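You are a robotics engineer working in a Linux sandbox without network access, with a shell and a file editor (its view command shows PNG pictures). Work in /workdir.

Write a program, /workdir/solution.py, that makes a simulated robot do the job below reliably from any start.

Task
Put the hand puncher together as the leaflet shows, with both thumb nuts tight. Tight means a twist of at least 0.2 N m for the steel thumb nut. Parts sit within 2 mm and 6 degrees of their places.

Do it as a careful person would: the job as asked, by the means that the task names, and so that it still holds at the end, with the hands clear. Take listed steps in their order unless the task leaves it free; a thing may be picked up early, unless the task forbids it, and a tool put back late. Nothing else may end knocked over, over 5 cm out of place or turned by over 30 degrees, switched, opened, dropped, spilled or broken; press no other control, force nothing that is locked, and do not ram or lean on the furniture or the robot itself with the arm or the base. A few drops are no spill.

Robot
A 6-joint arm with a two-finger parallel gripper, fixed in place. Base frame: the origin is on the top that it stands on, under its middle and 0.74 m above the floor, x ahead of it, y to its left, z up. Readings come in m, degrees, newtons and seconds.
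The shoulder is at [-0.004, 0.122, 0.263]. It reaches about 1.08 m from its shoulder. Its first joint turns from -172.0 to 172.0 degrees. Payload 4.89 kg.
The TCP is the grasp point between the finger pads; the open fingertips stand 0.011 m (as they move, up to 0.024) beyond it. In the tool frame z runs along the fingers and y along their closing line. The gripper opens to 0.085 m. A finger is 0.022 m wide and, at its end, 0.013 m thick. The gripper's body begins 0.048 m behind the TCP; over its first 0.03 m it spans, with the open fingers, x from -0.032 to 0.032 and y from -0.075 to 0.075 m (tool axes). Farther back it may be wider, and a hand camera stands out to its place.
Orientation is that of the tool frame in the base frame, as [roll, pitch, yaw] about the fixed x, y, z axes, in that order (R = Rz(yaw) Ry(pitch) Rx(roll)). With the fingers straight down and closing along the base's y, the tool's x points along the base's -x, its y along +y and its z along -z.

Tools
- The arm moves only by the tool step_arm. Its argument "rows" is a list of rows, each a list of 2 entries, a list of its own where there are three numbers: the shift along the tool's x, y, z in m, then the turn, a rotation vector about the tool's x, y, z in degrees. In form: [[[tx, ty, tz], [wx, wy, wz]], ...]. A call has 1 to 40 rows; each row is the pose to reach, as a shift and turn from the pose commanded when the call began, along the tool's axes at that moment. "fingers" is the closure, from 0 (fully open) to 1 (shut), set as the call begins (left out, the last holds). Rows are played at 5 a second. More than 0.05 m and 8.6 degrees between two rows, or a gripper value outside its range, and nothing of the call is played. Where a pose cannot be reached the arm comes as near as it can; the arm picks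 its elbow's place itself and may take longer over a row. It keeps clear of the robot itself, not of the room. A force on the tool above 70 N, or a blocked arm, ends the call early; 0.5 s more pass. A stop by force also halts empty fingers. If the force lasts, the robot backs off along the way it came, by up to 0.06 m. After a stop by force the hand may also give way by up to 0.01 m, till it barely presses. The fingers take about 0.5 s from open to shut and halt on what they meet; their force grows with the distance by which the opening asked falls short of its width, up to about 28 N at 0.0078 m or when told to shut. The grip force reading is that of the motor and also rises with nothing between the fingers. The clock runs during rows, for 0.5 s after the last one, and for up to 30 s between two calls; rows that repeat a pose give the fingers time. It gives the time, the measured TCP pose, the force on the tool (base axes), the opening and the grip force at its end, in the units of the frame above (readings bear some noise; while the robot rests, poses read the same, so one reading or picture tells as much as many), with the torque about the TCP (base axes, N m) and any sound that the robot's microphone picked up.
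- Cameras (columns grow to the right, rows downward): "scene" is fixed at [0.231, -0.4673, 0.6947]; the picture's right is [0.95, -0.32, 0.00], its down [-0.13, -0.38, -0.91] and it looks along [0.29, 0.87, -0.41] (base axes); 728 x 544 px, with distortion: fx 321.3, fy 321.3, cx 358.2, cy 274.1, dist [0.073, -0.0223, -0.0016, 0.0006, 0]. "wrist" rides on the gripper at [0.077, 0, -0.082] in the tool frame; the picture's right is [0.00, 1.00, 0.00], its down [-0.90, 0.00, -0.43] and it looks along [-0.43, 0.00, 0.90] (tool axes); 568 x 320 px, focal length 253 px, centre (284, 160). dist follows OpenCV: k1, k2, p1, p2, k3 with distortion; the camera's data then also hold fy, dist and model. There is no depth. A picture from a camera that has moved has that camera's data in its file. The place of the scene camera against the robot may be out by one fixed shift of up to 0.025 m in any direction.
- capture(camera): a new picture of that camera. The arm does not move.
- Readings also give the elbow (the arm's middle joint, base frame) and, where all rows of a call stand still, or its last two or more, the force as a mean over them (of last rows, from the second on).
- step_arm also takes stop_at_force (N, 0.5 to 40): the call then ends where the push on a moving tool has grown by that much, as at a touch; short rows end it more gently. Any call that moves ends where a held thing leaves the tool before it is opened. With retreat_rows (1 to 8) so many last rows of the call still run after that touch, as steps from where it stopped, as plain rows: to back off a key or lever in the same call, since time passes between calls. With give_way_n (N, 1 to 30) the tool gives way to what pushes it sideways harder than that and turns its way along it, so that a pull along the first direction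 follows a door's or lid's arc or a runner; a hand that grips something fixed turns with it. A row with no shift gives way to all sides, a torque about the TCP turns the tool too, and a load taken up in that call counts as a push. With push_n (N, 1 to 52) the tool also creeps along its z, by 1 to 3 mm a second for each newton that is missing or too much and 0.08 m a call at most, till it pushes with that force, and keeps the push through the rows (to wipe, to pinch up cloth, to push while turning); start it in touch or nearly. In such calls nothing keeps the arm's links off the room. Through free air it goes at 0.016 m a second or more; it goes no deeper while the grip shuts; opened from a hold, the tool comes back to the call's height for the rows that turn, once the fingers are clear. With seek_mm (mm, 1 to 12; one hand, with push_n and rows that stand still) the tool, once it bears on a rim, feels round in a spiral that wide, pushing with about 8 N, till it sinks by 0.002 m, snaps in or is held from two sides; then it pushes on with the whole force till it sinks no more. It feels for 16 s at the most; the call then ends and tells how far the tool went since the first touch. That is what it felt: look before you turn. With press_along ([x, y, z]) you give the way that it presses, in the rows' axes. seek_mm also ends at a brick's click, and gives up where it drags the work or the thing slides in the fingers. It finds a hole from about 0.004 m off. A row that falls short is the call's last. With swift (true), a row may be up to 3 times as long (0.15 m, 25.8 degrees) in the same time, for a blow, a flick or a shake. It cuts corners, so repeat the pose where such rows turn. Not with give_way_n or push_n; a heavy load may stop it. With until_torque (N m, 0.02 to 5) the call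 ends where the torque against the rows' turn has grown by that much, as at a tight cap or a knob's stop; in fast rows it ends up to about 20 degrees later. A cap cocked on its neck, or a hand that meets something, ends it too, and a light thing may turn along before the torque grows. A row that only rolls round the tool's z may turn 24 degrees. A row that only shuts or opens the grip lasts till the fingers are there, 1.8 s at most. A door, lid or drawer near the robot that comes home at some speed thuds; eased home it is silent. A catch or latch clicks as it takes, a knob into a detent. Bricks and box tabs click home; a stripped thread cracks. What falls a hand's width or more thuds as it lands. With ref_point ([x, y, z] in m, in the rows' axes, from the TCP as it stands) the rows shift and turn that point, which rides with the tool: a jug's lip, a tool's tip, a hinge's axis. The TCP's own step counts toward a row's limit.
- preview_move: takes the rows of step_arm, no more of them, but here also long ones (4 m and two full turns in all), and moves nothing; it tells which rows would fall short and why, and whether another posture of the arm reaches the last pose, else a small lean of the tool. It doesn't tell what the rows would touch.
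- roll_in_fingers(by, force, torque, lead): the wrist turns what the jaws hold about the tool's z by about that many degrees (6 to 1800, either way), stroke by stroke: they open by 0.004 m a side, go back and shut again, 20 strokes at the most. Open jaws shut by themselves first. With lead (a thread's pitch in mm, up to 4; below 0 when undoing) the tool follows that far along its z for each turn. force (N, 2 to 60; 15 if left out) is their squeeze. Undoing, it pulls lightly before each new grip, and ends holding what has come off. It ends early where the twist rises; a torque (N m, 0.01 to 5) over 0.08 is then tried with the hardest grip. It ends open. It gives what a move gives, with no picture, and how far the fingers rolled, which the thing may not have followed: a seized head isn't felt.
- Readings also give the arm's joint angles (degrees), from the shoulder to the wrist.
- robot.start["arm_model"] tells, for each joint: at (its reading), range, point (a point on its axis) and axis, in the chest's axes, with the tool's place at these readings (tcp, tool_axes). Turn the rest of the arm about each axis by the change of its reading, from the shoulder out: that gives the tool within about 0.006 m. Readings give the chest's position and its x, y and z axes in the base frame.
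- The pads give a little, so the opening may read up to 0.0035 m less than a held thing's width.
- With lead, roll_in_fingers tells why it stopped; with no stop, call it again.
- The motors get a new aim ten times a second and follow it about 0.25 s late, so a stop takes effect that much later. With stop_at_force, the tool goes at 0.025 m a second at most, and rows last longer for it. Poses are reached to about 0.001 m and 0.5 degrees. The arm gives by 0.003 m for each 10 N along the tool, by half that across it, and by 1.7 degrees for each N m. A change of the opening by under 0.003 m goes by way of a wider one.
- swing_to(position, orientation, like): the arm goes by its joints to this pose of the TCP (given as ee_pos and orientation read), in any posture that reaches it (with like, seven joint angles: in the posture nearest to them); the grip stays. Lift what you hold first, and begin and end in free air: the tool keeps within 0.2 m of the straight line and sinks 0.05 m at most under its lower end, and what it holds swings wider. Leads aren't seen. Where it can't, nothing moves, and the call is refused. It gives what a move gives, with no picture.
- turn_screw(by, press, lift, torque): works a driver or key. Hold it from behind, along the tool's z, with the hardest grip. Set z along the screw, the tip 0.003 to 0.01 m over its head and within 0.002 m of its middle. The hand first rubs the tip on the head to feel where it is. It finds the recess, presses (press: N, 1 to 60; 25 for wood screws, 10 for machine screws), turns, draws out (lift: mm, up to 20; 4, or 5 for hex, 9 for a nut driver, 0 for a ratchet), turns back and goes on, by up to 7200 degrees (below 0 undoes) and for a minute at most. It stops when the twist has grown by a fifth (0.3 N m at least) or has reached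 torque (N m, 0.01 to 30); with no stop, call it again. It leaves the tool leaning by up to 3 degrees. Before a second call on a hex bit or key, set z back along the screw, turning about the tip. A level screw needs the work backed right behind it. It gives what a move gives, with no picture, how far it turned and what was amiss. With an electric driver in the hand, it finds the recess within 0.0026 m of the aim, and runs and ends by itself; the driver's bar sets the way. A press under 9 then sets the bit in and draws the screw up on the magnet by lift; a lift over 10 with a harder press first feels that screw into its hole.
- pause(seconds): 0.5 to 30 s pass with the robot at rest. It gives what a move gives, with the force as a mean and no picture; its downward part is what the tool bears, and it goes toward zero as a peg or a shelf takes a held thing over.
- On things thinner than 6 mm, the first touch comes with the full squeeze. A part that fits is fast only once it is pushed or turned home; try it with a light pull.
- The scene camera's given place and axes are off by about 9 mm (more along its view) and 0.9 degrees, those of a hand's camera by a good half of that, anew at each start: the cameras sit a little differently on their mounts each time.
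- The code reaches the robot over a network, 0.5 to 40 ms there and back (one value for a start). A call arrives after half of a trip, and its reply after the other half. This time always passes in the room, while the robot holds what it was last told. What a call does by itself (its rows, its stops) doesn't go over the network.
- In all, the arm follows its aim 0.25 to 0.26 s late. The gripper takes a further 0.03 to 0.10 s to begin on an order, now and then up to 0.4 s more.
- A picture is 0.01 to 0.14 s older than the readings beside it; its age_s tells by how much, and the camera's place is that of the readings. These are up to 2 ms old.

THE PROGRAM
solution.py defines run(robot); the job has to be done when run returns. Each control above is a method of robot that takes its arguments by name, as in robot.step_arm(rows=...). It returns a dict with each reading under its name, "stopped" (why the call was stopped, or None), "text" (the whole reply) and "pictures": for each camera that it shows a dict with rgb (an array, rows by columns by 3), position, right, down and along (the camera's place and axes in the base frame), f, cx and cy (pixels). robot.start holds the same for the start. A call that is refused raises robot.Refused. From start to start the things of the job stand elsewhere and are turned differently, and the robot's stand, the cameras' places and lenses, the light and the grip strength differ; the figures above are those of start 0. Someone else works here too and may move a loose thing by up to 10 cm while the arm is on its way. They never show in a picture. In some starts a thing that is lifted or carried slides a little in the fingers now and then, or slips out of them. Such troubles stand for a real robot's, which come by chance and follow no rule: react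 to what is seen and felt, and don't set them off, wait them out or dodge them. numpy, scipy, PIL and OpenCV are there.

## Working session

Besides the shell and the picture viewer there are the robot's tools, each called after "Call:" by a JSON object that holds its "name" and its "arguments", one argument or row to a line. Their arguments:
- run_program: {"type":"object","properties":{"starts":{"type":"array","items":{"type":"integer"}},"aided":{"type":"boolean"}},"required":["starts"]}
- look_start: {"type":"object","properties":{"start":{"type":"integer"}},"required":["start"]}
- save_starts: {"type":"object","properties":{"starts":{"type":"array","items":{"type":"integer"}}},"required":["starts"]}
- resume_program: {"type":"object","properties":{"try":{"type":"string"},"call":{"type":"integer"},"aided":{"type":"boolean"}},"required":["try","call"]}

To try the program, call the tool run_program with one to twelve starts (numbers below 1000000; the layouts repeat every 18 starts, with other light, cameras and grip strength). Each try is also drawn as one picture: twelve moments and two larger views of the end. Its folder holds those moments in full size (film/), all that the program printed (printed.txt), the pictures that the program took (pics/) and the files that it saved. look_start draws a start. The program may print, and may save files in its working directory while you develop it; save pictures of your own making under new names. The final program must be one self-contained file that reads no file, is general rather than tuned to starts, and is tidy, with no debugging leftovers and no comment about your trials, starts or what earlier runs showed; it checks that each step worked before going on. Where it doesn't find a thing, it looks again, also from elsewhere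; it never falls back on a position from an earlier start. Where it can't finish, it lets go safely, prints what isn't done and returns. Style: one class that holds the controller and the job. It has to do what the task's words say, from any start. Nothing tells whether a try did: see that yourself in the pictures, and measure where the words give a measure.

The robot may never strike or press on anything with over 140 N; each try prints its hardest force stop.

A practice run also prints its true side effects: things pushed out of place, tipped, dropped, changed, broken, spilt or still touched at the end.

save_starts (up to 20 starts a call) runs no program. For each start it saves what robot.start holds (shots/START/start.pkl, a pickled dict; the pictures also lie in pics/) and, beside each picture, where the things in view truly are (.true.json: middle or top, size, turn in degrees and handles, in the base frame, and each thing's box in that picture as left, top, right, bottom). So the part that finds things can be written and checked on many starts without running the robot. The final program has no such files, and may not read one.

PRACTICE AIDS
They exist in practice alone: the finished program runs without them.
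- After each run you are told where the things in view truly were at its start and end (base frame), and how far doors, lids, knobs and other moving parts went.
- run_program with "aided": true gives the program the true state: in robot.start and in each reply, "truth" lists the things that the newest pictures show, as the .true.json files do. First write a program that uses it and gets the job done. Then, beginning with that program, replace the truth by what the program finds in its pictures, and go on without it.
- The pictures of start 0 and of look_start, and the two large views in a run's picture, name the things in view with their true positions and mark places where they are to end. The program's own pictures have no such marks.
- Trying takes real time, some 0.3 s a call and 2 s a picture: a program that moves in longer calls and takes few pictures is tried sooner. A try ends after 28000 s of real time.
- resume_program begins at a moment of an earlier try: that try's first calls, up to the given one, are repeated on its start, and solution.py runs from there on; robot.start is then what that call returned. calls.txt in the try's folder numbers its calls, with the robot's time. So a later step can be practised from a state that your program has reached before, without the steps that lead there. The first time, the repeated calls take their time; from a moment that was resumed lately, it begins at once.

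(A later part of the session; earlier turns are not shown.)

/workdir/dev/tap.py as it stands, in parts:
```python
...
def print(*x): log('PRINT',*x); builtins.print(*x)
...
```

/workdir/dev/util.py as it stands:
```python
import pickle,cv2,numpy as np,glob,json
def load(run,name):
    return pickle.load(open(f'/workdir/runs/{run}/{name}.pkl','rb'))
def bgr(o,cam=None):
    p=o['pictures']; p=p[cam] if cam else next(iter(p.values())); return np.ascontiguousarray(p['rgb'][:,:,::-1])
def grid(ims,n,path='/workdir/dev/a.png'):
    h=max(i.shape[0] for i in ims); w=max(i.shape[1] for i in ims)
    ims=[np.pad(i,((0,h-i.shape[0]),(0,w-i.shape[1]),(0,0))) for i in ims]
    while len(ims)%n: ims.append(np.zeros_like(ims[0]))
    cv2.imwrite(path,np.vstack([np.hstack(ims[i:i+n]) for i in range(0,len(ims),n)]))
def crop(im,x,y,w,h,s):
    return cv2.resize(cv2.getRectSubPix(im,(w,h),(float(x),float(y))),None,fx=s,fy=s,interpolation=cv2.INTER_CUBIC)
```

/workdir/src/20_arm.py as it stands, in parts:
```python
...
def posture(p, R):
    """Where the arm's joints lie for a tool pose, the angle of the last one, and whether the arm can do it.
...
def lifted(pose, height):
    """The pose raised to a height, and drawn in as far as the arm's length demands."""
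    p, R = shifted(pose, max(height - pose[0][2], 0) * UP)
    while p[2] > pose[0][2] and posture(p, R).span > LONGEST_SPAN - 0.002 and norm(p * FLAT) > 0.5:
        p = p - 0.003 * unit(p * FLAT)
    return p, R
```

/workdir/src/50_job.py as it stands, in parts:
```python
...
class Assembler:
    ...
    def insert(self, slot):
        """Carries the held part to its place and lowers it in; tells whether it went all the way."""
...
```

Call:
{"name": "run_program", "arguments": {
  "starts": [164,166,172,173,176,170],
  "aided": true
}}

```text
start 164: the program ran to its end; ended at 1256 s after 467 calls; force stops 0; side effects: none; picture: runs/039_start164/film.png
truly, at the start (base frame, m): hand punch base middle [0.541, -0.181, 0.027], turned -40.0 degrees; stop strip middle [0.902, -0.59, 0.014], turned 135.0 degrees; guide bar middle [0.756, -0.559, 0.016], turned 135.0 degrees; punch die middle [0.744, -0.627, 0.009], turned -57.0 degrees; rubber spring middle [0.601, -0.418, 0.01], turned 167.0 degrees; punch pin middle [0.556, -0.448, 0.024], turned 158.0 degrees; punch die middle [0.646, -0.318, 0.009], turned 143.0 degrees; rubber spring middle [0.825, -0.489, 0.019], turned -92.0 degrees; punch pin middle [0.924, -0.497, 0.033], turned 89.0 degrees; steel thumb nut middle [0.584, -0.334, 0.008], turned 81.0 degrees; steel thumb nut middle [0.696, -0.242, 0.008], turned -34.0 degrees
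truly, at the end (base frame, m): hand punch base middle [0.54, -0.18, 0.027], turned -40.0 degrees; guide bar middle [0.542, -0.178, 0.038], turned -40.0 degrees; punch pin middle [0.556, -0.214, 0.056], turned 178.0 degrees; punch pin middle [0.504, -0.169, 0.056], turned 88.0 degrees; steel thumb nut middle [0.614, -0.214, 0.052], turned 76.0 degrees; steel thumb nut middle [0.495, -0.113, 0.052], turned -57.0 degrees
Setback: the nut is not between the fingers.
The hand puncher is assembled and both nuts are tight.

start 166: the program ran to its end; ended at 1225 s after 432 calls; force stops 0; side effects: none; picture: runs/039_start166/film.png
truly, at the start (base frame, m): hand punch base middle [0.493, 0.013, 0.027], turned -94.0 degrees; stop strip middle [0.88, 0.004, 0.016], turned 178.0 degrees; guide bar middle [0.985, -0.078, 0.016], turned 178.0 degrees; punch die middle [0.765, -0.208, 0.009], turned 43.0 degrees; rubber spring middle [0.797, -0.053, 0.019], turned 84.0 degrees; punch pin middle [0.792, 0.061, 0.033], turned 130.0 degrees; punch die middle [0.676, 0.121, 0.009], turned 46.0 degrees; rubber spring middle [1.027, 0.075, 0.01], turned -103.0 degrees; punch pin middle [0.65, -0.052, 0.024], turned 14.0 degrees; steel thumb nut middle [0.797, -0.149, 0.008], turned 170.0 degrees; steel thumb nut middle [0.623, -0.118, 0.008], turned -34.0 degrees
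truly, at the end (base frame, m): hand punch base middle [0.49, 0.013, 0.027], turned -94.0 degrees; stop strip middle [0.503, 0.013, 0.024], turned -94.0 degrees; guide bar middle [0.493, 0.012, 0.038], turned -94.0 degrees; rubber spring middle [0.477, 0.048, 0.052], turned 94.0 degrees; punch pin middle [0.472, -0.02, 0.056], turned 116.0 degrees; rubber spring middle [0.472, -0.02, 0.052], turned -87.0 degrees; punch pin middle [0.477, 0.048, 0.056], turned 19.0 degrees; steel thumb nut middle [0.507, -0.066, 0.052], turned 172.0 degrees; steel thumb nut middle [0.518, 0.089, 0.052], turned -29.0 degrees
truly, parts that move: plate cleaner flip lid turns from 0 (shut) to 140 (open) degrees: 125 at the start, 125 to 125 on the way, 125 at the end
Setback: the spring is no longer in the fingers.
The hand puncher is assembled and both nuts are tight.

start 172: the program ran to its end; ended at 14 s after 14 calls; force stops 0; side effects: none; picture: runs/039_start172/film.png
truly, at the start (base frame, m): hand punch base middle [0.317, -0.317, 0.027], turned 157.0 degrees; stop strip middle [0.674, -0.615, 0.016], turned 136.0 degrees; guide bar middle [0.589, -0.719, 0.013], turned -55.0 degrees; punch die middle [0.66, -0.538, 0.018], turned -36.0 degrees; rubber spring middle [0.741, -0.608, 0.019], turned -41.0 degrees; punch pin middle [0.47, -0.651, 0.024], turned -24.0 degrees; punch die middle [0.646, -0.474, 0.018], turned -159.0 degrees; rubber spring middle [0.691, -0.696, 0.019], turned 102.0 degrees; punch pin middle [0.726, -0.544, 0.033], turned -178.0 degrees; steel thumb nut middle [0.763, -0.764, 0.008], turned -103.0 degrees; steel thumb nut middle [0.413, -0.442, 0.008], turned -99.0 degrees; plate cleaner cap middle [0.057, -0.721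, 0.231], turned 150.0 degrees; plate cleaner flip lid middle [0.042, -0.747, 0.254], turned to 125.0 degrees (shut 0.0, open 140.0); plate cleaner bottle middle [0.057, -0.721, 0.119], turned 150.0 degrees; large printing plate middle [-0.057, -0.447, 0.0], turned 135.0 degrees
truly, at the end (base frame, m): hand punch base middle [0.317, -0.317, 0.027], turned 157.0 degrees; stop strip middle [0.674, -0.615, 0.016], turned 136.0 degrees; guide bar middle [0.589, -0.719, 0.013], turned -55.0 degrees; punch die middle [0.66, -0.538, 0.018], turned -36.0 degrees; rubber spring middle [0.741, -0.608, 0.019], turned -41.0 degrees; punch pin middle [0.47, -0.651, 0.024], turned -24.0 degrees; punch die middle [0.646, -0.474, 0.018], turned -159.0 degrees; rubber spring middle [0.691, -0.696, 0.019], turned 102.0 degrees; punch pin middle [0.726, -0.544, 0.033], turned -178.0 degrees; steel thumb nut middle [0.763, -0.764, 0.008], turned -103.0 degrees; steel thumb nut middle [0.413, -0.442, 0.008], turned -99.0 degrees; plate cleaner cap middle [0.057, -0.721, 0.231], turned 150.0 degrees; plate cleaner flip lid middle [0.042, -0.747, 0.254], turned to 125.0 degrees (shut 0.0, open 140.0); plate cleaner bottle middle [0.057, -0.721, 0.119], turned 150.0 degrees; large printing plate middle [-0.057, -0.447, 0.0], turned 135.0 degrees
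truly, parts that move: plate cleaner flip lid turns from 0 (shut) to 140 (open) degrees: 125 at the start, 125 to 125 on the way, 125 at the end
Setback: there is no clear way for the arm.
Setback: there is no clear way for the arm.
Setback: there is no clear way for the arm.
Setback: there is no clear way for the arm.
Setback: there is no clear way for the arm.
Setback: there is no clear way for the arm.
Setback: there is no clear way for the arm.
The hand could not withdraw: there is no clear way for the arm.
Not done: fit a die, fit a die, fit a strip, fit a bar, fit a nut, fit a nut, fit a spring, fit a spring, fit a pin, fit a pin, tighten a nut, tighten a nut.

start 173: the program ran to its end; ended at 1296 s after 480 calls; force stops 0; side effects: none; picture: runs/039_start173/film.png
truly, at the start (base frame, m): hand punch base middle [0.425, -0.266, 0.027], turned 121.0 degrees; stop strip middle [0.753, -0.563, 0.016], turned -51.0 degrees; guide bar middle [0.685, -0.63, 0.016], turned 135.0 degrees; punch die middle [0.699, -0.442, 0.018], turned -55.0 degrees; rubber spring middle [0.566, -0.612, 0.01], turned -134.0 degrees; punch pin middle [0.625, -0.676, 0.024], turned -115.0 degrees; punch die middle [0.518, -0.524, 0.012], turned -135.0 degrees; rubber spring middle [0.575, -0.43, 0.01], turned -11.0 degrees; punch pin middle [0.465, -0.458, 0.024], turned -105.0 degrees; steel thumb nut middle [0.835, -0.688, 0.008], turned 153.0 degrees; steel thumb nut middle [0.902, -0.601, 0.008], turned -96.0 degrees; plate cleaner cap middle [0.127, -0.651, 0.231], turned 150.0 degrees; large printing plate middle [0.013, -0.376, 0.0], turned 135.0 degrees; plate cleaner bottle middle [0.127, -0.651, 0.119], turned 150.0 degrees; plate cleaner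 flip lid middle [0.112, -0.676, 0.254], turned to 125.0 degrees (shut 0.0, open 140.0); leaflet middle [0.452, -0.718, 0.133], turned 141.0 degrees
truly, at the end (base frame, m): hand punch base middle [0.424, -0.265, 0.027], turned 121.0 degrees; stop strip middle [0.413, -0.272, 0.024], turned 121.0 degrees; guide bar middle [0.42, -0.267, 0.038], turned 121.0 degrees; rubber spring middle [0.418, -0.228, 0.052], turned -134.0 degrees; punch pin middle [0.419, -0.228, 0.056], turned -115.0 degrees; rubber spring middle [0.453, -0.286, 0.052], turned -15.0 degrees; punch pin middle [0.453, -0.287, 0.056], turned -104.0 degrees; steel thumb nut middle [0.444, -0.344, 0.052], turned 131.0 degrees; steel thumb nut middle [0.365, -0.209, 0.052], turned -156.0 degrees
truly, parts that move: plate cleaner flip lid turns from 0 (shut) to 140 (open) degrees: 125 at the start, 125 to 125 on the way, 125 at the end
Setback: the die is not between the fingers.
The hand puncher is assembled and both nuts are tight.

start 176: the program ran to its end; ended at 1166 s after 426 calls; force stops 0; side effects: none; picture: runs/039_start176/film.png
truly, at the start (base frame, m): hand punch base middle [0.545, 0.132, 0.027], turned -155.0 degrees; stop strip middle [1.061, 0.194, 0.014], turned 166.0 degrees; guide bar middle [0.93, 0.039, 0.016], turned 180.0 degrees; punch die middle [0.717, 0.19, 0.011], turned -92.0 degrees; rubber spring middle [1.078, 0.029, 0.01], turned -34.0 degrees; punch pin middle [0.842, -0.029, 0.024], turned 173.0 degrees; punch die middle [0.763, -0.017, 0.009], turned -5.0 degrees; rubber spring middle [0.597, 0.014, 0.01], turned -158.0 degrees; punch pin middle [0.639, 0.015, 0.024], turned -92.0 degrees; steel thumb nut middle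 [0.892, 0.224, 0.009], turned -97.0 degrees; steel thumb nut middle [0.813, 0.173, 0.017], turned -55.0 degrees
truly, at the end (base frame, m): hand punch base middle [0.543, 0.133, 0.027], turned -158.0 degrees; guide bar middle [0.544, 0.13, 0.038], turned -158.0 degrees; punch die middle [0.568, 0.16, 0.02], turned -74.0 degrees; rubber spring middle [0.505, 0.134, 0.052], turned -60.0 degrees; punch pin middle [0.506, 0.134, 0.056], turned -164.0 degrees; punch die middle [0.506, 0.134, 0.02], turned -3.0 degrees; rubber spring middle [0.569, 0.159, 0.052], turned -134.0 degrees; punch pin middle [0.569, 0.159, 0.056], turned -69.0 degrees; steel thumb nut middle [0.478, 0.083, 0.052], turned -71.0 degrees; steel thumb nut middle [0.623, 0.142, 0.052], turned -77.0 degrees
truly, parts that move: plate cleaner flip lid turns from 0 (shut) to 140 (open) degrees: 125 at the start, 125 to 125 on the way, 125 at the end
The hand puncher is assembled and both nuts are tight.

start 170: the program ran to its end; ended at 1007 s after 365 calls; force stops 0; side effects: none; picture: runs/039_start170/film.png
truly, at the start (base frame, m): hand punch base middle [0.559, 0.039, 0.027], turned -179.0 degrees; stop strip middle [0.93, 0.017, 0.016], turned 180.0 degrees; guide bar middle [0.93, -0.061, 0.016], turned 180.0 degrees; punch die middle [0.815, -0.129, 0.009], turned -104.0 degrees; rubber spring middle [0.663, -0.073, 0.01], turned -152.0 degrees; punch pin middle [0.704, -0.145, 0.024], turned 72.0 degrees; punch die middle [1.063, -0.02, 0.009], turned 4.0 degrees; rubber spring middle [0.675, 0.122, 0.01], turned -78.0 degrees; punch pin middle [0.939, 0.105, 0.033], turned 131.0 degrees; steel thumb nut middle [0.535, -0.055, 0.008], turned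 -6.0 degrees; steel thumb nut middle [0.716, -0.092, 0.008], turned -46.0 degrees; plate cleaner cap middle [0.55, -0.47, 0.231], turned -165.0 degrees; plate cleaner bottle middle [0.55, -0.47, 0.119], turned -165.0 degrees; leaflet middle [0.856, -0.336, 0.133], turned 164.0 degrees; punch parts board middle [0.89, 0.01, 0.021], turned 180.0 degrees; large printing plate middle [0.276, -0.356, 0.0], turned -180.0 degrees
truly, at the end (base frame, m): hand punch base middle [0.558, 0.04, 0.027], turned -180.0 degrees; stop strip middle [0.558, 0.028, 0.024], turned -180.0 degrees; guide bar middle [0.557, 0.038, 0.038], turned -180.0 degrees; punch die middle [0.592, 0.055, 0.02], turned -76.0 degrees; rubber spring middle [0.523, 0.056, 0.052], turned -131.0 degrees; punch pin middle [0.591, 0.056, 0.056], turned 92.0 degrees; punch die middle [0.524, 0.056, 0.02], turned 5.0 degrees; rubber spring middle [0.592, 0.056, 0.052], turned -77.0 degrees; punch pin middle [0.524, 0.056, 0.056], turned 131.0 degrees; steel thumb nut middle [0.636, 0.018, 0.052], turned -11.0 degrees; steel thumb nut middle [0.48, 0.018, 0.052], turned -69.0 degrees
truly, parts that move: plate cleaner flip lid turns from 0 (shut) to 140 (open) degrees: 125 at the start, 125 to 125 on the way, 125 at the end
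The hand puncher is assembled and both nuts are tight.
```

```bash
cd /workdir && cat runs/039_start172/log.txt; cat runs/039_start172/calls.txt | cut -c1-200; ls runs/039_start172; python3 dev/sum.py 039 | grep -v survey; cat dev/lib.py dev/pics.py
```

```text
#2 4s PRINT Setback: there is no clear way for the arm.
#4 6s PRINT Setback: there is no clear way for the arm.
#6 7s PRINT Setback: there is no clear way for the arm.
#8 9s PRINT Setback: there is no clear way for the arm.
#10 11s PRINT Setback: there is no clear way for the arm.
#12 12s PRINT Setback: there is no clear way for the arm.
#14 14s PRINT Setback: there is no clear way for the arm.
#14 14s PRINT The hand could not withdraw: there is no clear way for the arm.
#14 14s PRINT Not done: fit a die, fit a die, fit a strip, fit a bar, fit a nut, fit a nut, fit a spring, fit a spring, fit a pin, fit a pin, tighten a nut, tighten a nut.
1 0.9 s step_arm
2 3.9 s step_arm
3 4.8 s step_arm
4 5.6 s step_arm
5 6.5 s step_arm
6 7.3 s step_arm
7 8.3 s step_arm
8 9.0 s step_arm
9 10.0 s step_arm
10 10.7 s step_arm
11 11.7 s step_arm
12 12.4 s step_arm
13 13.4 s step_arm
14 14.1 s step_arm
calls.txt
film
film.png
log.txt
pics
printed.txt
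solution.py
164 #208 464s PRINT Setback: the nut is not between the fingers.
166 #91 195s PRINT Setback: the spring is no longer in the fingers.
172 #2 4s PRINT Setback: there is no clear way for the arm.
172 #4 6s PRINT Setback: there is no clear way for the arm.
172 #6 7s PRINT Setback: there is no clear way for the arm.
172 #8 9s PRINT Setback: there is no clear way for the arm.
172 #10 11s PRINT Setback: there is no clear way for the arm.
172 #12 12s PRINT Setback: there is no clear way for the arm.
172 #14 14s PRINT Setback: there is no clear way for the arm.
172 #14 14s PRINT The hand could not withdraw: there is no clear way for the arm.
172 #14 14s PRINT Not done: fit a die, fit a die, fit a strip, fit a bar, fit a nut, fit a nut, fit a spring, fit a spring, fit a pin,
173 #76 inspect die 0.44 t0/0 d[-0.1 -0.2 -0.5]
173 #82 180s PRINT Setback: the die is not between the fingers.
import glob,pickle,sys,os
sys.path.insert(0,'/workdir/dev')
from util import *
exec(compile(''.join(open(f).read() for f in sorted(glob.glob('/workdir/src/*.py'))),'/workdir/dev/all.py','exec'))
open('/workdir/dev/all.py','w').write(''.join(open(f).read() for f in sorted(glob.glob('/workdir/src/*.py'))))
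from util import grid as tile
exec('def grid(*axes):\n    return np.stack(np.meshgrid(*axes, indexing="ij"), -1).reshape(-1, len(axes))')
np.set_printoptions(precision=3, suppress=True, linewidth=170)
STARTS=[0,1,2,3,4,5,7,9,10,11,14,16]
NAMES={'hand punch base':'base','stop strip':'strip','guide bar':'bar','punch die':'die','rubber spring':'spring','punch pin':'pin','steel thumb nut':'nut','punch parts board':'board','leaflet':'leaflet'}
def dataset(s,run='007'):
    V={};T={}
    for f in sorted(glob.glob(f'/workdir/runs/{run}_start{s}/*.pkl')):
        n=os.path.basename(f)[:-4]; o=pickle.load(open(f,'rb'))
        for t in o.get('truth',[]):
            if t['name'] in NAMES: T[(t['name'],tuple(np.round(t['centre'],2)))]=t
        if 'wrist' in o['pictures']:
            st=o['state']; v=prepare(o['pictures']['wrist'],st['opening'],np.array(st['ee_pos']),Rotation.from_euler('xyz',st['orientation'],degrees=True).as_matrix()); v.name=n; mount(v,np.zeros(6),12); V[n]=v
    B=[]
    for t in T.values():
        k=NAMES[t['name']]
        if k in SHAPES: b=centred(k,turn(UP,t['yaw']),np.array(t['centre'])); b.tilt=t['tilt']; b.t=t; B.append(b)
    return V,B
def draw(v,things,s=2,around=None,size=(120,120),mask=False,occl=True):
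    im=cv2.resize(np.ascontiguousarray(v.rgb[:,:,::-1]),None,fx=s,fy=s,interpolation=cv2.INTER_CUBIC)
    if mask:
        c,_=cv2.findContours(cv2.resize(v.free,None,fx=s,fy=s,interpolation=0),cv2.RETR_LIST,cv2.CHAIN_APPROX_NONE); cv2.drawContours(im,c,-1,(255,255,0),1)
    for t in things:
        for a in seen_edges(v,t,[o for o in things if o is not t] if occl else [])[1]: cv2.circle(im,tuple((((a+.5)*s-.5)*16).astype(int)),14,(0,255,0),-1,cv2.LINE_AA,4)
    if around is not None:
        u=(project(v,around)+.5)*s; im=cv2.getRectSubPix(im,(int(size[0]*s),int(size[1]*s)),(float(round(u[0]))+.5,float(round(u[1]))+.5))
    return im
class Fake:
    Refused=KeyError
    start=dict(ee_pos=[.6,0,.15],orientation=[180,0,180],opening=.085,stopped=None)
def restore(path):
    a=Assembler(Fake()); d=pickle.load(open(path,'rb')); vars(a).update(d)
    a.board=[t for t in a.scenery if t.kind=='board'][0]
    for t in a.loose+a.scenery+a.slots+[a.base]: t.shape=SHAPES[t.kind]
    return a
def blame(pose,opening,things,held=None):
    return ' '.join('%s %.1f'%(n,1000*c) for n,c in [('table',clearance(pose,opening,[],held))]+[(t.kind,clearance(pose,opening,[t],held,-1)) for t in things] if c<.004)
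def loadv(run,n,err=None,cloth=None):
    o=pickle.load(open(f'/workdir/runs/{run}/v{n:03d}.pkl','rb')); st=o['state']
    v=prepare(o['pictures']['wrist'],st['opening'],np.array(st['ee_pos']),Rotation.from_euler('xyz',st['orientation'],degrees=True).as_matrix())
    v.n=n; v.truth=[t for t in o.get('truth',[]) if t['name'] in NAMES]
    mount(v,np.zeros(6) if err is None else err,12 if err is None else 4)
    if cloth is not None: classify(v,cloth)
    return v
def nums(run,pre='v'): return sorted(int(os.path.basename(f)[len(pre):-4]) for f in glob.glob(f'/workdir/runs/{run}/{pre}[0-9]*.pkl'))
def state(run,n):
    s=[k for k in nums(run,'state') if k<=n] or nums(run,'state')[:1]
    return restore(f'/workdir/runs/{run}/state{s[-1]:03d}.pkl')
def truthof(v,kind): return [centred(kind,turn(UP,t['yaw']),np.array(t['centre'])) for t in v.truth if NAMES[t['name']]==kind]
import sys,glob,cv2,numpy as np
def pics(run):
    caps=[int(l.split()[0]) for l in open(f'/workdir/runs/{run}/calls.txt') if 'capture' in l]
    fs=sorted((f for f in glob.glob(f'/workdir/runs/{run}/pics/*_wrist.png') if not f.endswith('/000_wrist.png')),key=lambda f:int(f.split('/')[-1].split('_')[0]))
    return dict(zip(caps,fs))
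if __name__=='__main__':
    ims=[]
    for a in sys.argv[1:]:
        run,ns=a.split(':'); P=pics(run)
        for n in ns.split(','):
            k=min(P,key=lambda k:abs(k-int(n))); im=cv2.imread(P[k]); cv2.putText(im,'%s #%d'%(run[-3:],k),(4,16),0,.5,(0,255,255),1); ims.append(im)
    while len(ims)%2: ims.append(ims[0]*0)
    cv2.imwrite('/workdir/dev/a.png',np.vstack([np.hstack(ims[i:i+2]) for i in range(0,len(ims),2)]))
```

View /workdir/runs/039_start172/film.png

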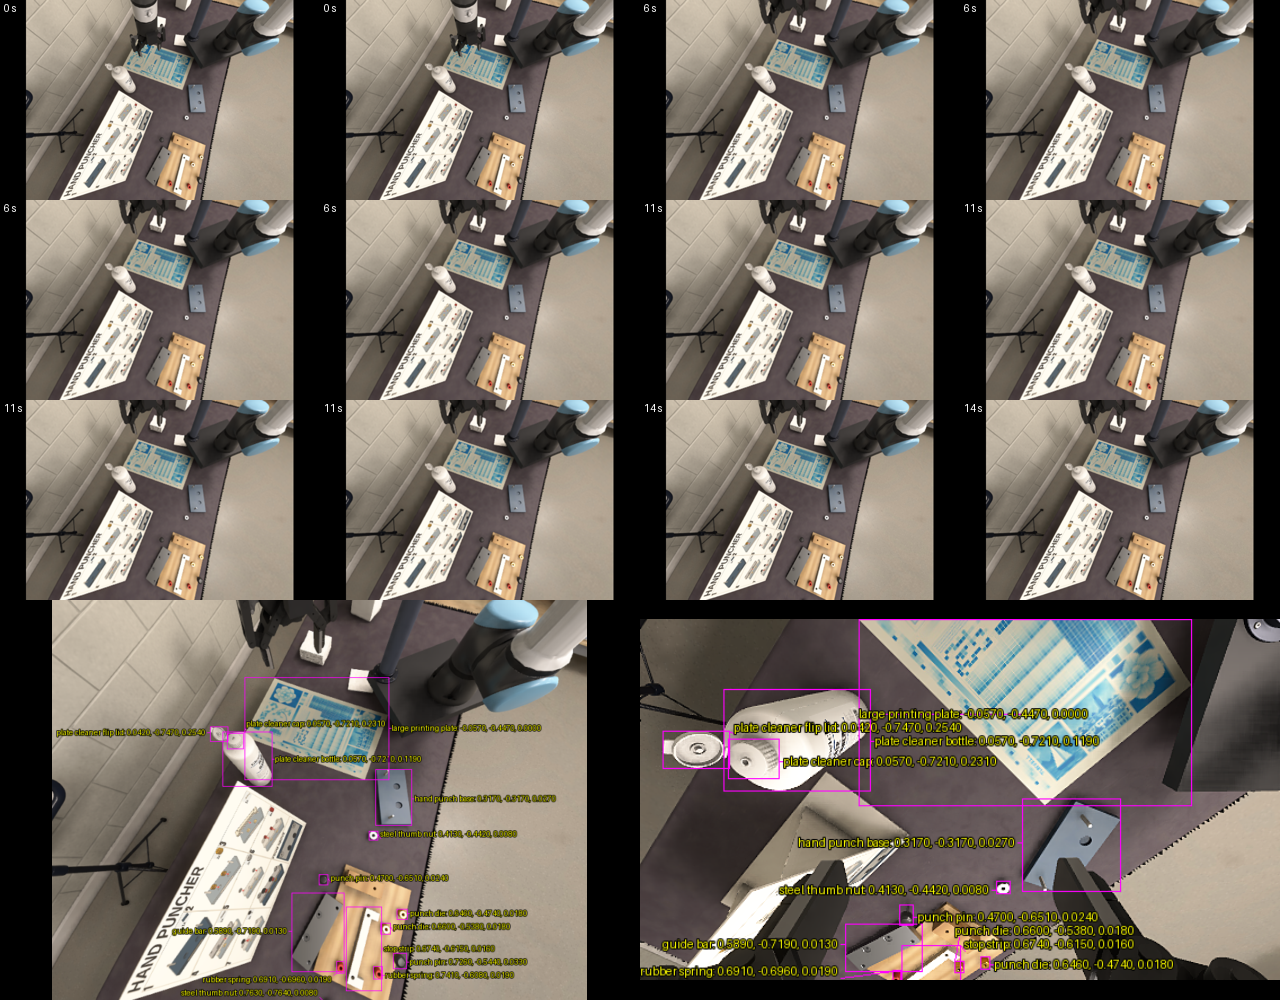

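Call:
{"name": "save_starts", "arguments": {
  "starts": [172,154,136,118]
}}

```text
shots/172: start.pkl, pics/000_scene.true.json, pics/000_wrist.true.json
shots/154: start.pkl, pics/000_scene.true.json, pics/000_wrist.true.json
shots/136: start.pkl, pics/000_scene.true.json, pics/000_wrist.true.json
shots/118: start.pkl, pics/000_scene.true.json, pics/000_wrist.true.json
```

```bash
cd /workdir && cat > /tmp/t.py <<'E'
import sys; sys.path.insert(0,'/workdir/dev')
from lib import *
for f in sorted(glob.glob('/workdir/shots/*/start.pkl'),key=lambda f:int(f.split('/')[-2])):
    st=pickle.load(open(f,'rb')); p=np.array(st['ee_pos']); R=Rotation.from_euler('xyz',st['orientation'],degrees=True).as_matrix()
    a=posture(p,R); q=lifted((p,R),.4); b=posture(*q)
    print(f.split('/')[-2],int(f.split('/')[-2])%18,p,st['orientation'],'room %.3f %.3f roll %.0f span %.2f'%(a.room,b.room,a.roll,a.span),b.joints[2],st['joint angles'] if 'joint angles' in st else '')
E
python3 /tmp/t.py
```

```text
0 0 [0.429 0.343 0.318] [180.0, 0.0, 180.0] room 0.216 0.216 roll 28 span 0.49 [0.402 0.178 0.642] [27.5, 2.0, 0.0, 106.9, 108.9, 90.0, 27.5]
1 1 [ 0.385 -0.321  0.349] [-180.0, 0.0, -180.0] room 0.167 0.167 roll -62 span 0.47 [ 0.219 -0.296  0.642] [-61.7, -5.9, 0.0, 109.9, 104.0, 90.0, -61.7]
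2 2 [0.461 0.155 0.309] [-180.0, 0.0, -180.0] room 0.138 0.138 roll 3 span 0.42 [0.368 0.016 0.642] [3.0, -8.2, 0.0, 117.9, 109.7, 90.0, 3.0]
3 3 [ 0.429 -0.362  0.262] [-180.0, 0.0, -180.0] room 0.230 0.230 roll -59 span 0.47 [ 0.263 -0.344  0.642] [-59.5, 7.0, 0.0, 110.5, 117.5, 90.0, -59.5]
4 4 [0.397 0.264 0.269] [180.0, 0.0, 180.0] room 0.136 0.136 roll 20 span 0.39 [0.348 0.104 0.642] [19.8, -6.1, 0.0, 122.5, 116.4, 90.0, 19.8]
5 5 [ 0.52  -0.34   0.266] [-180.0, 0.0, 180.0] room 0.286 0.286 roll -50 span 0.52 [ 0.353 -0.35   0.642] [-50.0, 13.9, 0.0, 101.5, 115.3, 90.0, -50.0]
6 6 [ 0.52  -0.006  0.328] [180.0, 0.0, -180.0] room 0.170 0.170 roll -18 span 0.46 [ 0.384 -0.103  0.642] [-17.7, -4.7, 0.0, 112.0, 107.3, 90.0, -17.7]
7 7 [0.559 0.085 0.297] [180.0, 0.0, 179.9] room 0.218 0.218 roll -6 span 0.48 [ 0.446 -0.038  0.642] [-5.6, 3.4, 0.0, 108.8, 112.2, 90.0, -5.6]
8 8 [ 0.488 -0.022  0.255] [180.0, 0.0, -180.0] room 0.137 0.137 roll -21 span 0.39 [ 0.347 -0.111  0.642] [-21.2, -4.8, 0.0, 123.8, 118.9, 90.0, -21.1]
9 9 [ 0.158 -0.536  0.308] [180.0, 0.0, 180.0] room 0.026 0.026 roll -94 span 0.52 [ 0.031 -0.428  0.642] [-93.9, 8.1, 0.0, 101.8, 110.0, 90.0, -93.9]
10 10 [ 0.417 -0.117  0.266] [180.0, 0.0, 180.0] room 0.081 0.081 roll -39 span 0.35 [ 0.255 -0.158  0.642] [-39.0, -14.2, 0.0, 129.4, 115.2, 90.0, -39.0]
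11 11 [ 0.285 -0.484  0.293] [-180.0, 0.0, 180.0] room 0.130 0.130 roll -80 span 0.50 [ 0.135 -0.409  0.642] [-79.6, 7.3, 0.0, 105.2, 112.5, 90.0, -79.6]
12 12 [ 0.533 -0.19   0.325] [-180.0, 0.0, -180.0] room 0.222 0.222 roll -37 span 0.50 [ 0.372 -0.237  0.642] [-37.2, 2.5, 0.0, 105.4, 108.0, 90.0, -37.2]
13 13 [0.521 0.167 0.347] [-180.0, 0.0, 180.0] room 0.202 0.202 roll 4 span 0.49 [0.431 0.027 0.642] [4.1, -1.0, 0.0, 105.6, 104.6, 90.0, 4.1]
14 14 [0.407 0.268 0.323] [-180.0, 0.0, -180.0] room 0.147 0.147 roll 20 span 0.44 [0.359 0.108 0.642] [19.8, -7.6, 0.0, 115.3, 107.8, 90.0, 19.8]
15 15 [0.425 0.104 0.318] [180.0, 0.0, -180.0] room 0.086 0.086 roll -5 span 0.39 [ 0.315 -0.021  0.642] [-4.7, -16.5, 0.0, 122.8, 106.3, 90.0, -4.7]
16 16 [ 0.464 -0.145  0.304] [180.0, 0.0, -180.0] room 0.138 0.138 roll -38 span 0.42 [ 0.303 -0.189  0.642] [-37.9, -8.0, 0.0, 118.6, 110.6, 90.0, -37.9]
17 17 [ 0.525 -0.226  0.293] [-179.9, 0.0, 180.0] room 0.229 0.229 roll -41 span 0.48 [ 0.362 -0.261  0.642] [-40.9, 5.1, 0.0, 107.6, 112.7, 90.0, -40.9]
118 10 [ 0.433 -0.28   0.253] [-180.0, 0.0, 180.0] room 0.177 0.177 roll -54 span 0.42 [ 0.266 -0.279  0.642] [-53.6, 0.7, 0.0, 118.8, 119.5, 90.0, -53.6]
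136 10 [ 0.588 -0.136  0.244] [-180.0, 0.0, 180.0] room 0.259 0.259 roll -29 span 0.48 [ 0.436 -0.205  0.642] [-28.6, 11.9, 0.0, 107.6, 119.5, 90.0, -28.6]
154 10 [ 0.444 -0.151  0.266] [-180.0, 0.0, 180.0] room 0.120 0.120 roll -40 span 0.38 [ 0.281 -0.188  0.642] [-40.4, -8.3, 0.0, 124.8, 116.6, 90.0, -40.4]
172 10 [ 0.058 -0.541  0.286] [-180.0, 0.0, 179.9] room -0.051 -0.051 roll -104 span 0.50 [-0.046 -0.411  0.642] [-104.5, 8.7, 0.0, 104.5, 113.3, 90.0, -104.5]
```

Call:
{"name": "save_starts", "arguments": {
  "starts": [1000,1001,1002,1003,1004,1005,1006,1007,1008,1009,1010,1011,1012,1013,1014,1015,1016,1017,1018,1019]
}}

```text
shots/1000: start.pkl, pics/000_scene.true.json, pics/000_wrist.true.json
shots/1001: start.pkl, pics/000_scene.true.json, pics/000_wrist.true.json
shots/1002: start.pkl, pics/000_scene.true.json, pics/000_wrist.true.json
shots/1003: start.pkl, pics/000_scene.true.json, pics/000_wrist.true.json
shots/1004: start.pkl, pics/000_scene.true.json, pics/000_wrist.true.json
shots/1005: start.pkl, pics/000_scene.true.json, pics/000_wrist.true.json
shots/1006: start.pkl, pics/000_scene.true.json, pics/000_wrist.true.json
shots/1007: start.pkl, pics/000_scene.true.json, pics/000_wrist.true.json
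shots/1008: start.pkl, pics/000_scene.true.json, pics/000_wrist.true.json
shots/1009: start.pkl, pics/000_scene.true.json, pics/000_wrist.true.json
shots/1010: start.pkl, pics/000_scene.true.json, pics/000_wrist.true.json
shots/1011: start.pkl, pics/000_scene.true.json, pics/000_wrist.true.json
shots/1012: start.pkl, pics/000_scene.true.json, pics/000_wrist.true.json
shots/1013: start.pkl, pics/000_scene.true.json, pics/000_wrist.true.json
shots/1014: start.pkl, pics/000_scene.true.json, pics/000_wrist.true.json
shots/1015: start.pkl, pics/000_scene.true.json, pics/000_wrist.true.json
shots/1016: start.pkl, pics/000_scene.true.json, pics/000_wrist.true.json
shots/1017: start.pkl, pics/000_scene.true.json, pics/000_wrist.true.json
shots/1018: start.pkl, pics/000_scene.true.json, pics/000_wrist.true.json
shots/1019: start.pkl, pics/000_scene.true.json, pics/000_wrist.true.json
```

Call:
{"name": "save_starts", "arguments": {
  "starts": [1020,1021,1022,1023,1024,1025,1026,1027,1028,1029,1030,1031,1032,1033,1034,1035,1036,1037,1038,1039]
}}

```text
shots/1020: start.pkl, pics/000_scene.true.json, pics/000_wrist.true.json
shots/1021: start.pkl, pics/000_scene.true.json, pics/000_wrist.true.json
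shots/1022: start.pkl, pics/000_scene.true.json, pics/000_wrist.true.json
shots/1023: start.pkl, pics/000_scene.true.json, pics/000_wrist.true.json
shots/1024: start.pkl, pics/000_scene.true.json, pics/000_wrist.true.json
shots/1025: start.pkl, pics/000_scene.true.json, pics/000_wrist.true.json
shots/1026: start.pkl, pics/000_scene.true.json, pics/000_wrist.true.json
shots/1027: start.pkl, pics/000_scene.true.json, pics/000_wrist.true.json
shots/1028: start.pkl, pics/000_scene.true.json, pics/000_wrist.true.json
shots/1029: start.pkl, pics/000_scene.true.json, pics/000_wrist.true.json
shots/1030: start.pkl, pics/000_scene.true.json, pics/000_wrist.true.json
shots/1031: start.pkl, pics/000_scene.true.json, pics/000_wrist.true.json
shots/1032: start.pkl, pics/000_scene.true.json, pics/000_wrist.true.json
shots/1033: start.pkl, pics/000_scene.true.json, pics/000_wrist.true.json
shots/1034: start.pkl, pics/000_scene.true.json, pics/000_wrist.true.json
shots/1035: start.pkl, pics/000_scene.true.json, pics/000_wrist.true.json
shots/1036: start.pkl, pics/000_scene.true.json, pics/000_wrist.true.json
shots/1037: start.pkl, pics/000_scene.true.json, pics/000_wrist.true.json
shots/1038: start.pkl, pics/000_scene.true.json, pics/000_wrist.true.json
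shots/1039: start.pkl, pics/000_scene.true.json, pics/000_wrist.true.json
```

Call:
{"name": "save_starts", "arguments": {
  "starts": [1053,1054,1055,1071,1072,1073,1089,1090,1091,1107,1108,1109,1125,1126,1127,1143,1144,1145,1161,1162]
}}

```text
shots/1053: start.pkl, pics/000_scene.true.json, pics/000_wrist.true.json
shots/1054: start.pkl, pics/000_scene.true.json, pics/000_wrist.true.json
shots/1055: start.pkl, pics/000_scene.true.json, pics/000_wrist.true.json
shots/1071: start.pkl, pics/000_scene.true.json, pics/000_wrist.true.json
shots/1072: start.pkl, pics/000_scene.true.json, pics/000_wrist.true.json
shots/1073: start.pkl, pics/000_scene.true.json, pics/000_wrist.true.json
shots/1089: start.pkl, pics/000_scene.true.json, pics/000_wrist.true.json
shots/1090: start.pkl, pics/000_scene.true.json, pics/000_wrist.true.json
shots/1091: start.pkl, pics/000_scene.true.json, pics/000_wrist.true.json
shots/1107: start.pkl, pics/000_scene.true.json, pics/000_wrist.true.json
shots/1108: start.pkl, pics/000_scene.true.json, pics/000_wrist.true.json
shots/1109: start.pkl, pics/000_scene.true.json, pics/000_wrist.true.json
shots/1125: start.pkl, pics/000_scene.true.json, pics/000_wrist.true.json
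shots/1126: start.pkl, pics/000_scene.true.json, pics/000_wrist.true.json
shots/1127: start.pkl, pics/000_scene.true.json, pics/000_wrist.true.json
shots/1143: start.pkl, pics/000_scene.true.json, pics/000_wrist.true.json
shots/1144: start.pkl, pics/000_scene.true.json, pics/000_wrist.true.json
shots/1145: start.pkl, pics/000_scene.true.json, pics/000_wrist.true.json
shots/1161: start.pkl, pics/000_scene.true.json, pics/000_wrist.true.json
shots/1162: start.pkl, pics/000_scene.true.json, pics/000_wrist.true.json
```

```bash
cd /workdir && python3 /tmp/t.py | tail -60 | cut -c1-150 | sort -k2,2n; grep -rn "knuckle\[0\]\|behind" dev/*.md dev/*.txt 2>/dev/null | head
```

```text
1008 0 [0.591 0.032 0.265] [-180.0, 0.0, 180.0] room 0.245 0.245 roll -11 span 0.48 [ 0.467 -0.08   0.642] [-11.1, 8.8, 0.0, 107.9, 116.7, 90.0, -11.1
1026 0 [ 0.448 -0.072  0.273] [180.0, 0.0, -180.0] room 0.101 0.101 roll -30 span 0.37 [ 0.293 -0.137  0.642] [-30.4, -11.6, 0.0, 126.4, 114.8, 90.0, 
1009 1 [ 0.469 -0.116  0.293] [180.0, 0.0, 180.0] room 0.134 0.134 roll -34 span 0.41 [ 0.311 -0.171  0.642] [-34.1, -7.9, 0.0, 120.3, 112.4, 90.0, -3
1027 1 [0.57  0.285 0.264] [-180.0, 0.0, -180.0] room 0.299 0.299 roll 16 span 0.53 [0.511 0.129 0.642] [16.0, 15.6, 0.0, 99.6, 115.2, 90.0, 15.9]
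1010 2 [ 0.262 -0.536  0.294] [180.0, 0.0, 180.0] room 0.112 0.112 roll -83 span 0.53 [ 0.117 -0.454  0.642] [-82.9, 12.5, 0.0, 98.7, 111.2, 90.0, -82
1028 2 [ 0.469 -0.327  0.253] [180.0, 0.0, 180.0] room 0.236 0.236 roll -53 span 0.47 [ 0.302 -0.326  0.642] [-53.5, 8.4, 0.0, 110.3, 118.7, 90.0, -53
1011 3 [0.613 0.192 0.295] [-180.0, 0.0, 180.0] room 0.300 0.300 roll 6 span 0.54 [0.528 0.048 0.642] [5.9, 14.1, 0.0, 96.5, 110.6, 90.0, 5.9]
1029 3 [0.589 0.026 0.292] [-180.0, 0.0, -180.0] room 0.243 0.243 roll -12 span 0.49 [ 0.464 -0.084  0.642] [-11.8, 6.9, 0.0, 105.8, 112.7, 90.0, -11.
1012 4 [ 0.529 -0.172  0.275] [180.0, 0.0, -180.0] room 0.211 0.211 roll -36 span 0.46 [ 0.369 -0.222  0.642] [-35.7, 3.7, 0.0, 112.0, 115.7, 90.0, -3
1030 4 [ 0.326 -0.336  0.324] [-180.0, 0.0, 180.0] room 0.137 0.137 roll -70 span 0.43 [ 0.165 -0.288  0.642] [-69.9, -9.1, 0.0, 116.4, 107.3, 90.0, -
1013 5 [ 0.401 -0.178  0.276] [-179.9, 0.0, -180.0] room 0.090 0.090 roll -48 span 0.36 [ 0.234 -0.193  0.642] [-47.8, -13.4, 0.0, 127.2, 113.9, 90.1,
1031 5 [ 0.415 -0.292  0.269] [180.0, 0.0, 180.0] room 0.169 0.169 roll -56 span 0.42 [ 0.248 -0.283  0.642] [-56.4, -1.4, 0.0, 118.2, 116.8, 90.0, -5
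1014 6 [ 0.503 -0.038  0.264] [-180.0, 0.0, -180.0] room 0.154 0.154 roll -23 span 0.40 [ 0.359 -0.124  0.642] [-22.5, -3.2, 0.0, 120.7, 117.5, 90.0, 
1032 6 [0.592 0.001 0.342] [-180.0, 0.0, -180.0] room 0.244 0.244 roll -15 span 0.52 [ 0.461 -0.104  0.642] [-14.5, 4.9, 0.0, 100.3, 105.2, 90.0, -14.
1015 7 [0.617 0.063 0.277] [-180.0, 0.0, -180.0] room 0.274 0.274 roll -7 span 0.51 [ 0.501 -0.057  0.642] [-7.3, 11.7, 0.0, 102.4, 114.1, 90.0, -7.3]
1033 7 [ 0.346 -0.288  0.265] [180.0, 0.0, -180.0] room 0.113 0.113 roll -64 span 0.37 [ 0.182 -0.256  0.642] [-64.4, -9.1, 0.0, 125.7, 116.6, 90.0, -
1016 8 [ 0.541 -0.27   0.28 ] [-180.0, 0.0, -180.0] room 0.265 0.265 roll -43 span 0.51 [ 0.377 -0.298  0.642] [-43.3, 10.4, 0.0, 103.5, 113.9, 90.0, 
1034 8 [ 0.466 -0.191  0.276] [-180.0, 0.0, 180.0] room 0.158 0.158 roll -43 span 0.42 [ 0.301 -0.222  0.642] [-42.5, -3.5, 0.0, 119.0, 115.6, 90.0, -
1017 9 [ 0.387 -0.206  0.34 ] [180.0, 0.0, 180.0] room 0.093 0.093 roll -52 span 0.41 [ 0.22  -0.208  0.642] [-52.4, -16.3, 0.0, 119.3, 103.0, 90.0, -
1035 9 [0.566 0.115 0.261] [180.0, 0.0, 180.0] room 0.232 0.232 roll -2 span 0.47 [ 0.461 -0.015  0.642] [-2.1, 7.4, 0.0, 110.2, 117.5, 90.0, -2.1]
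1053 9 [ 0.513 -0.347  0.326] [180.0, 0.0, -180.0] room 0.285 0.285 roll -51 span 0.55 [ 0.346 -0.353  0.642] [-51.0, 10.7, 0.0, 95.9, 106.6, 90.0, -5
1071 9 [ 0.482 -0.207  0.333] [-179.9, 0.0, -180.0] room 0.180 0.180 roll -43 span 0.47 [ 0.318 -0.237  0.642] [-42.7, -3.4, 0.0, 110.1, 106.7, 90.0, 
1089 9 [0.566 0.014 0.318] [-180.0, 0.0, 180.0] room 0.218 0.218 roll -14 span 0.49 [ 0.437 -0.092  0.642] [-13.7, 2.4, 0.0, 106.6, 109.0, 90.0, -13.7
1107 9 [ 0.391 -0.306  0.251] [180.0, 0.0, 180.0] room 0.160 0.160 roll -60 span 0.40 [ 0.225 -0.286  0.642] [-60.0, -1.3, 0.0, 121.1, 119.9, 90.0, -6
1125 9 [ 0.628 -0.107  0.294] [180.0, 0.0, 180.0] room 0.292 0.292 roll -24 span 0.54 [ 0.482 -0.188  0.642] [-24.0, 13.1, 0.0, 98.0, 111.1, 90.0, -24
1143 9 [ 0.231 -0.395  0.291] [-180.0, 0.0, 180.0] room 0.083 0.083 roll -85 span 0.41 [ 0.088 -0.307  0.642] [-84.7, -7.1, 0.0, 119.9, 112.8, 90.0, -
1161 9 [ 0.225 -0.519  0.348] [-180.0, 0.0, -180.0] room 0.080 0.080 roll -87 span 0.54 [ 0.085 -0.427  0.642] [-86.6, 6.4, 0.0, 97.7, 104.1, 90.0, -8
1000 10 [ 0.283 -0.489  0.284] [-180.0, 0.0, 180.0] room 0.129 0.129 roll -80 span 0.50 [ 0.134 -0.414  0.642] [-79.9, 8.3, 0.0, 105.4, 113.7, 90.0, -
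1018 10 [ 0.458 -0.15   0.257] [-180.0, 0.0, 180.0] room 0.133 0.133 roll -39 span 0.38 [ 0.295 -0.191  0.642] [-39.1, -5.6, 0.0, 124.1, 118.5, 90.0, 
1036 10 [ 0.251 -0.477  0.272] [-180.0, 0.0, -180.0] room 0.101 0.101 roll -83 span 0.47 [ 0.106 -0.393  0.642] [-83.4, 5.9, 0.0, 110.1, 116.0, 90.0, 
1054 10 [ 0.089 -0.55   0.278] [-180.0, 0.0, 180.0] room -0.029 -0.029 roll -101 span 0.50 [-0.024 -0.426  0.642] [-101.1, 10.5, 0.0, 103.8, 114.3, 90
1072 10 [ 0.183 -0.413  0.246] [-180.0, 0.0, -180.0] room 0.047 0.047 roll -92 span 0.38 [ 0.052 -0.31   0.642] [-91.5, -3.8, 0.0, 124.3, 120.5, 90.0,
1090 10 [ 0.196 -0.404  0.314] [180.0, 0.0, -180.0] room 0.056 0.056 roll -90 span 0.42 [ 0.061 -0.305  0.642] [-89.8, -8.9, 0.0, 117.8, 108.9, 90.0, 
1108 10 [ 0.506 -0.018  0.285] [-180.0, 0.0, 180.0] room 0.155 0.155 roll -20 span 0.42 [ 0.366 -0.11   0.642] [-19.7, -4.4, 0.0, 118.4, 114.0, 90.0, 
1126 10 [ 0.582 -0.156  0.319] [-180.0, 0.0, -180.0] room 0.258 0.258 roll -31 span 0.52 [ 0.428 -0.219  0.642] [-30.8, 7.5, 0.0, 100.8, 108.3, 90.0, 
1144 10 [ 0.506 -0.128  0.26 ] [-180.0, 0.0, -180.0] room 0.174 0.174 roll -33 span 0.42 [ 0.349 -0.187  0.642] [-32.8, -0.2, 0.0, 118.5, 118.3, 90.0,
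1162 10 [ 0.536 -0.291  0.315] [-180.0, 0.0, 180.0] room 0.271 0.271 roll -45 span 0.53 [ 0.37  -0.314  0.642] [-45.3, 9.5, 0.0, 99.1, 108.7, 90.0, -4
1001 11 [ 0.288 -0.442  0.341] [180.0, 0.0, 180.0] room 0.131 0.131 roll -78 span 0.50 [ 0.136 -0.371  0.642] [-78.3, 0.2, 0.0, 105.3, 105.6, 90.0, -7
1019 11 [ 0.498 -0.013  0.257] [180.0, 0.0, -180.0] room 0.148 0.148 roll -20 span 0.40 [ 0.359 -0.106  0.642] [-19.5, -3.5, 0.0, 122.3, 118.8, 90.0, 
1037 11 [ 0.277 -0.426  0.31 ] [180.0, 0.0, 180.0] room 0.122 0.122 roll -79 span 0.46 [ 0.127 -0.353  0.642] [-79.3, -1.2, 0.0, 111.5, 110.3, 90.0, -
1055 11 [ 0.462 -0.137  0.331] [-180.0, 0.0, 180.0] room 0.133 0.133 roll -37 span 0.43 [ 0.301 -0.183  0.642] [-37.2, -10.0, 0.0, 116.1, 106.0, 90.0,
1073 11 [ 0.461 -0.191  0.249] [-179.9, 0.0, -180.0] room 0.153 0.153 roll -43 span 0.40 [ 0.296 -0.22   0.642] [-43.0, -2.2, 0.0, 122.3, 120.2, 90.0,
1091 11 [ 0.075 -0.606  0.313] [-180.0, 0.0, -180.0] room -0.041 -0.041 roll -101 span 0.57 [-0.036 -0.482  0.642] [-101.3, 16.0, 0.0, 91.3, 107.3, 90
1109 11 [ 0.425 -0.356  0.293] [-180.0, 0.0, 180.0] room 0.222 0.222 roll -60 span 0.48 [ 0.259 -0.337  0.642] [-59.5, 4.1, 0.0, 108.7, 112.9, 90.0, -
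1127 11 [ 0.217 -0.396  0.258] [-180.0, 0.0, 180.0] room 0.072 0.072 roll -87 span 0.39 [ 0.077 -0.304  0.642] [-86.7, -5.5, 0.0, 123.9, 118.4, 90.0, 
1145 11 [ 0.474 -0.105  0.259] [-180.0, 0.0, -180.0] room 0.136 0.136 roll -33 span 0.39 [ 0.318 -0.164  0.642] [-32.5, -5.3, 0.0, 123.5, 118.2, 90.0,
1002 12 [ 0.156 -0.453  0.271] [180.0, 0.0, -180.0] room 0.026 0.026 roll -95 span 0.42 [ 0.031 -0.342  0.642] [-94.8, -1.1, 0.0, 117.6, 116.5, 90.0, 
1020 12 [ 0.338 -0.277  0.262] [180.0, 0.0, 180.0] room 0.099 0.099 roll -65 span 0.36 [ 0.174 -0.243  0.642] [-64.9, -11.1, 0.0, 127.7, 116.6, 90.0, 
1038 12 [ 0.234 -0.417  0.336] [-180.0, 0.0, 180.0] room 0.086 0.086 roll -85 span 0.46 [ 0.091 -0.33   0.642] [-84.6, -6.2, 0.0, 112.1, 105.9, 90.0, 
1003 13 [0.46  0.23  0.252] [180.0, 0.1, 180.0] room 0.171 0.171 roll 13 span 0.41 [0.393 0.077 0.642] [13.0, 0.1, 0.0, 119.6, 119.7, 90.0, 13.0]
1021 13 [ 0.521 -0.098  0.335] [-180.0, 0.0, -180.0] room 0.182 0.182 roll -28 span 0.47 [ 0.37  -0.168  0.642] [-28.5, -3.2, 0.0, 109.6, 106.4, 90.0,
1039 13 [ 0.462 -0.182  0.319] [180.0, 0.0, -180.0] room 0.150 0.150 roll -42 span 0.44 [ 0.298 -0.214  0.642] [-42.0, -7.0, 0.0, 115.4, 108.4, 90.0, 
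1004 14 [0.284 0.342 0.304] [-180.0, -0.1, -180.0] room 0.116 0.116 roll 38 span 0.40 [0.287 0.175 0.642] [37.6, -11.2, 0.0, 121.0, 109.8, 90.0, 37.6]
1022 14 [ 0.409 -0.289  0.304] [180.0, 0.0, 180.0] room 0.163 0.163 roll -57 span 0.44 [ 0.242 -0.279  0.642] [-56.8, -4.4, 0.0, 115.4, 111.0, 90.0, -
1005 15 [ 0.507 -0.315  0.334] [-180.0, 0.0, -180.0] room 0.260 0.260 roll -49 span 0.53 [ 0.34  -0.327  0.642] [-49.4, 7.3, 0.0, 98.9, 106.1, 90.0, -
1023 15 [0.478 0.395 0.336] [-180.0, 0.0, -180.0] room 0.290 0.290 roll 30 span 0.56 [0.458 0.229 0.642] [29.9, 11.0, 0.0, 94.0, 105.0, 90.0, 30.0]
1006 16 [0.594 0.133 0.274] [-180.0, 0.0, -180.0] room 0.264 0.264 roll -0 span 0.50 [ 0.494 -0.001  0.642] [-0.1, 10.6, 0.0, 104.2, 114.7, 90.0, 0.0]
1024 16 [ 0.464 -0.021  0.283] [180.0, 0.0, -180.0] room 0.112 0.112 roll -22 span 0.38 [ 0.321 -0.107  0.642] [-22.3, -10.6, 0.0, 124.1, 113.5, 90.0,
1007 17 [ 0.567 -0.13   0.253] [-180.0, 0.0, -180.0] room 0.236 0.236 roll -29 span 0.47 [ 0.414 -0.198  0.642] [-29.2, 8.4, 0.0, 110.4, 118.8, 90.0, 
1025 17 [0.401 0.457 0.334] [180.0, 0.0, 180.0] room 0.284 0.284 roll 40 span 0.55 [0.41  0.29  0.642] [39.7, 10.4, 0.0, 95.2, 105.5, 90.0, 39.7]
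```

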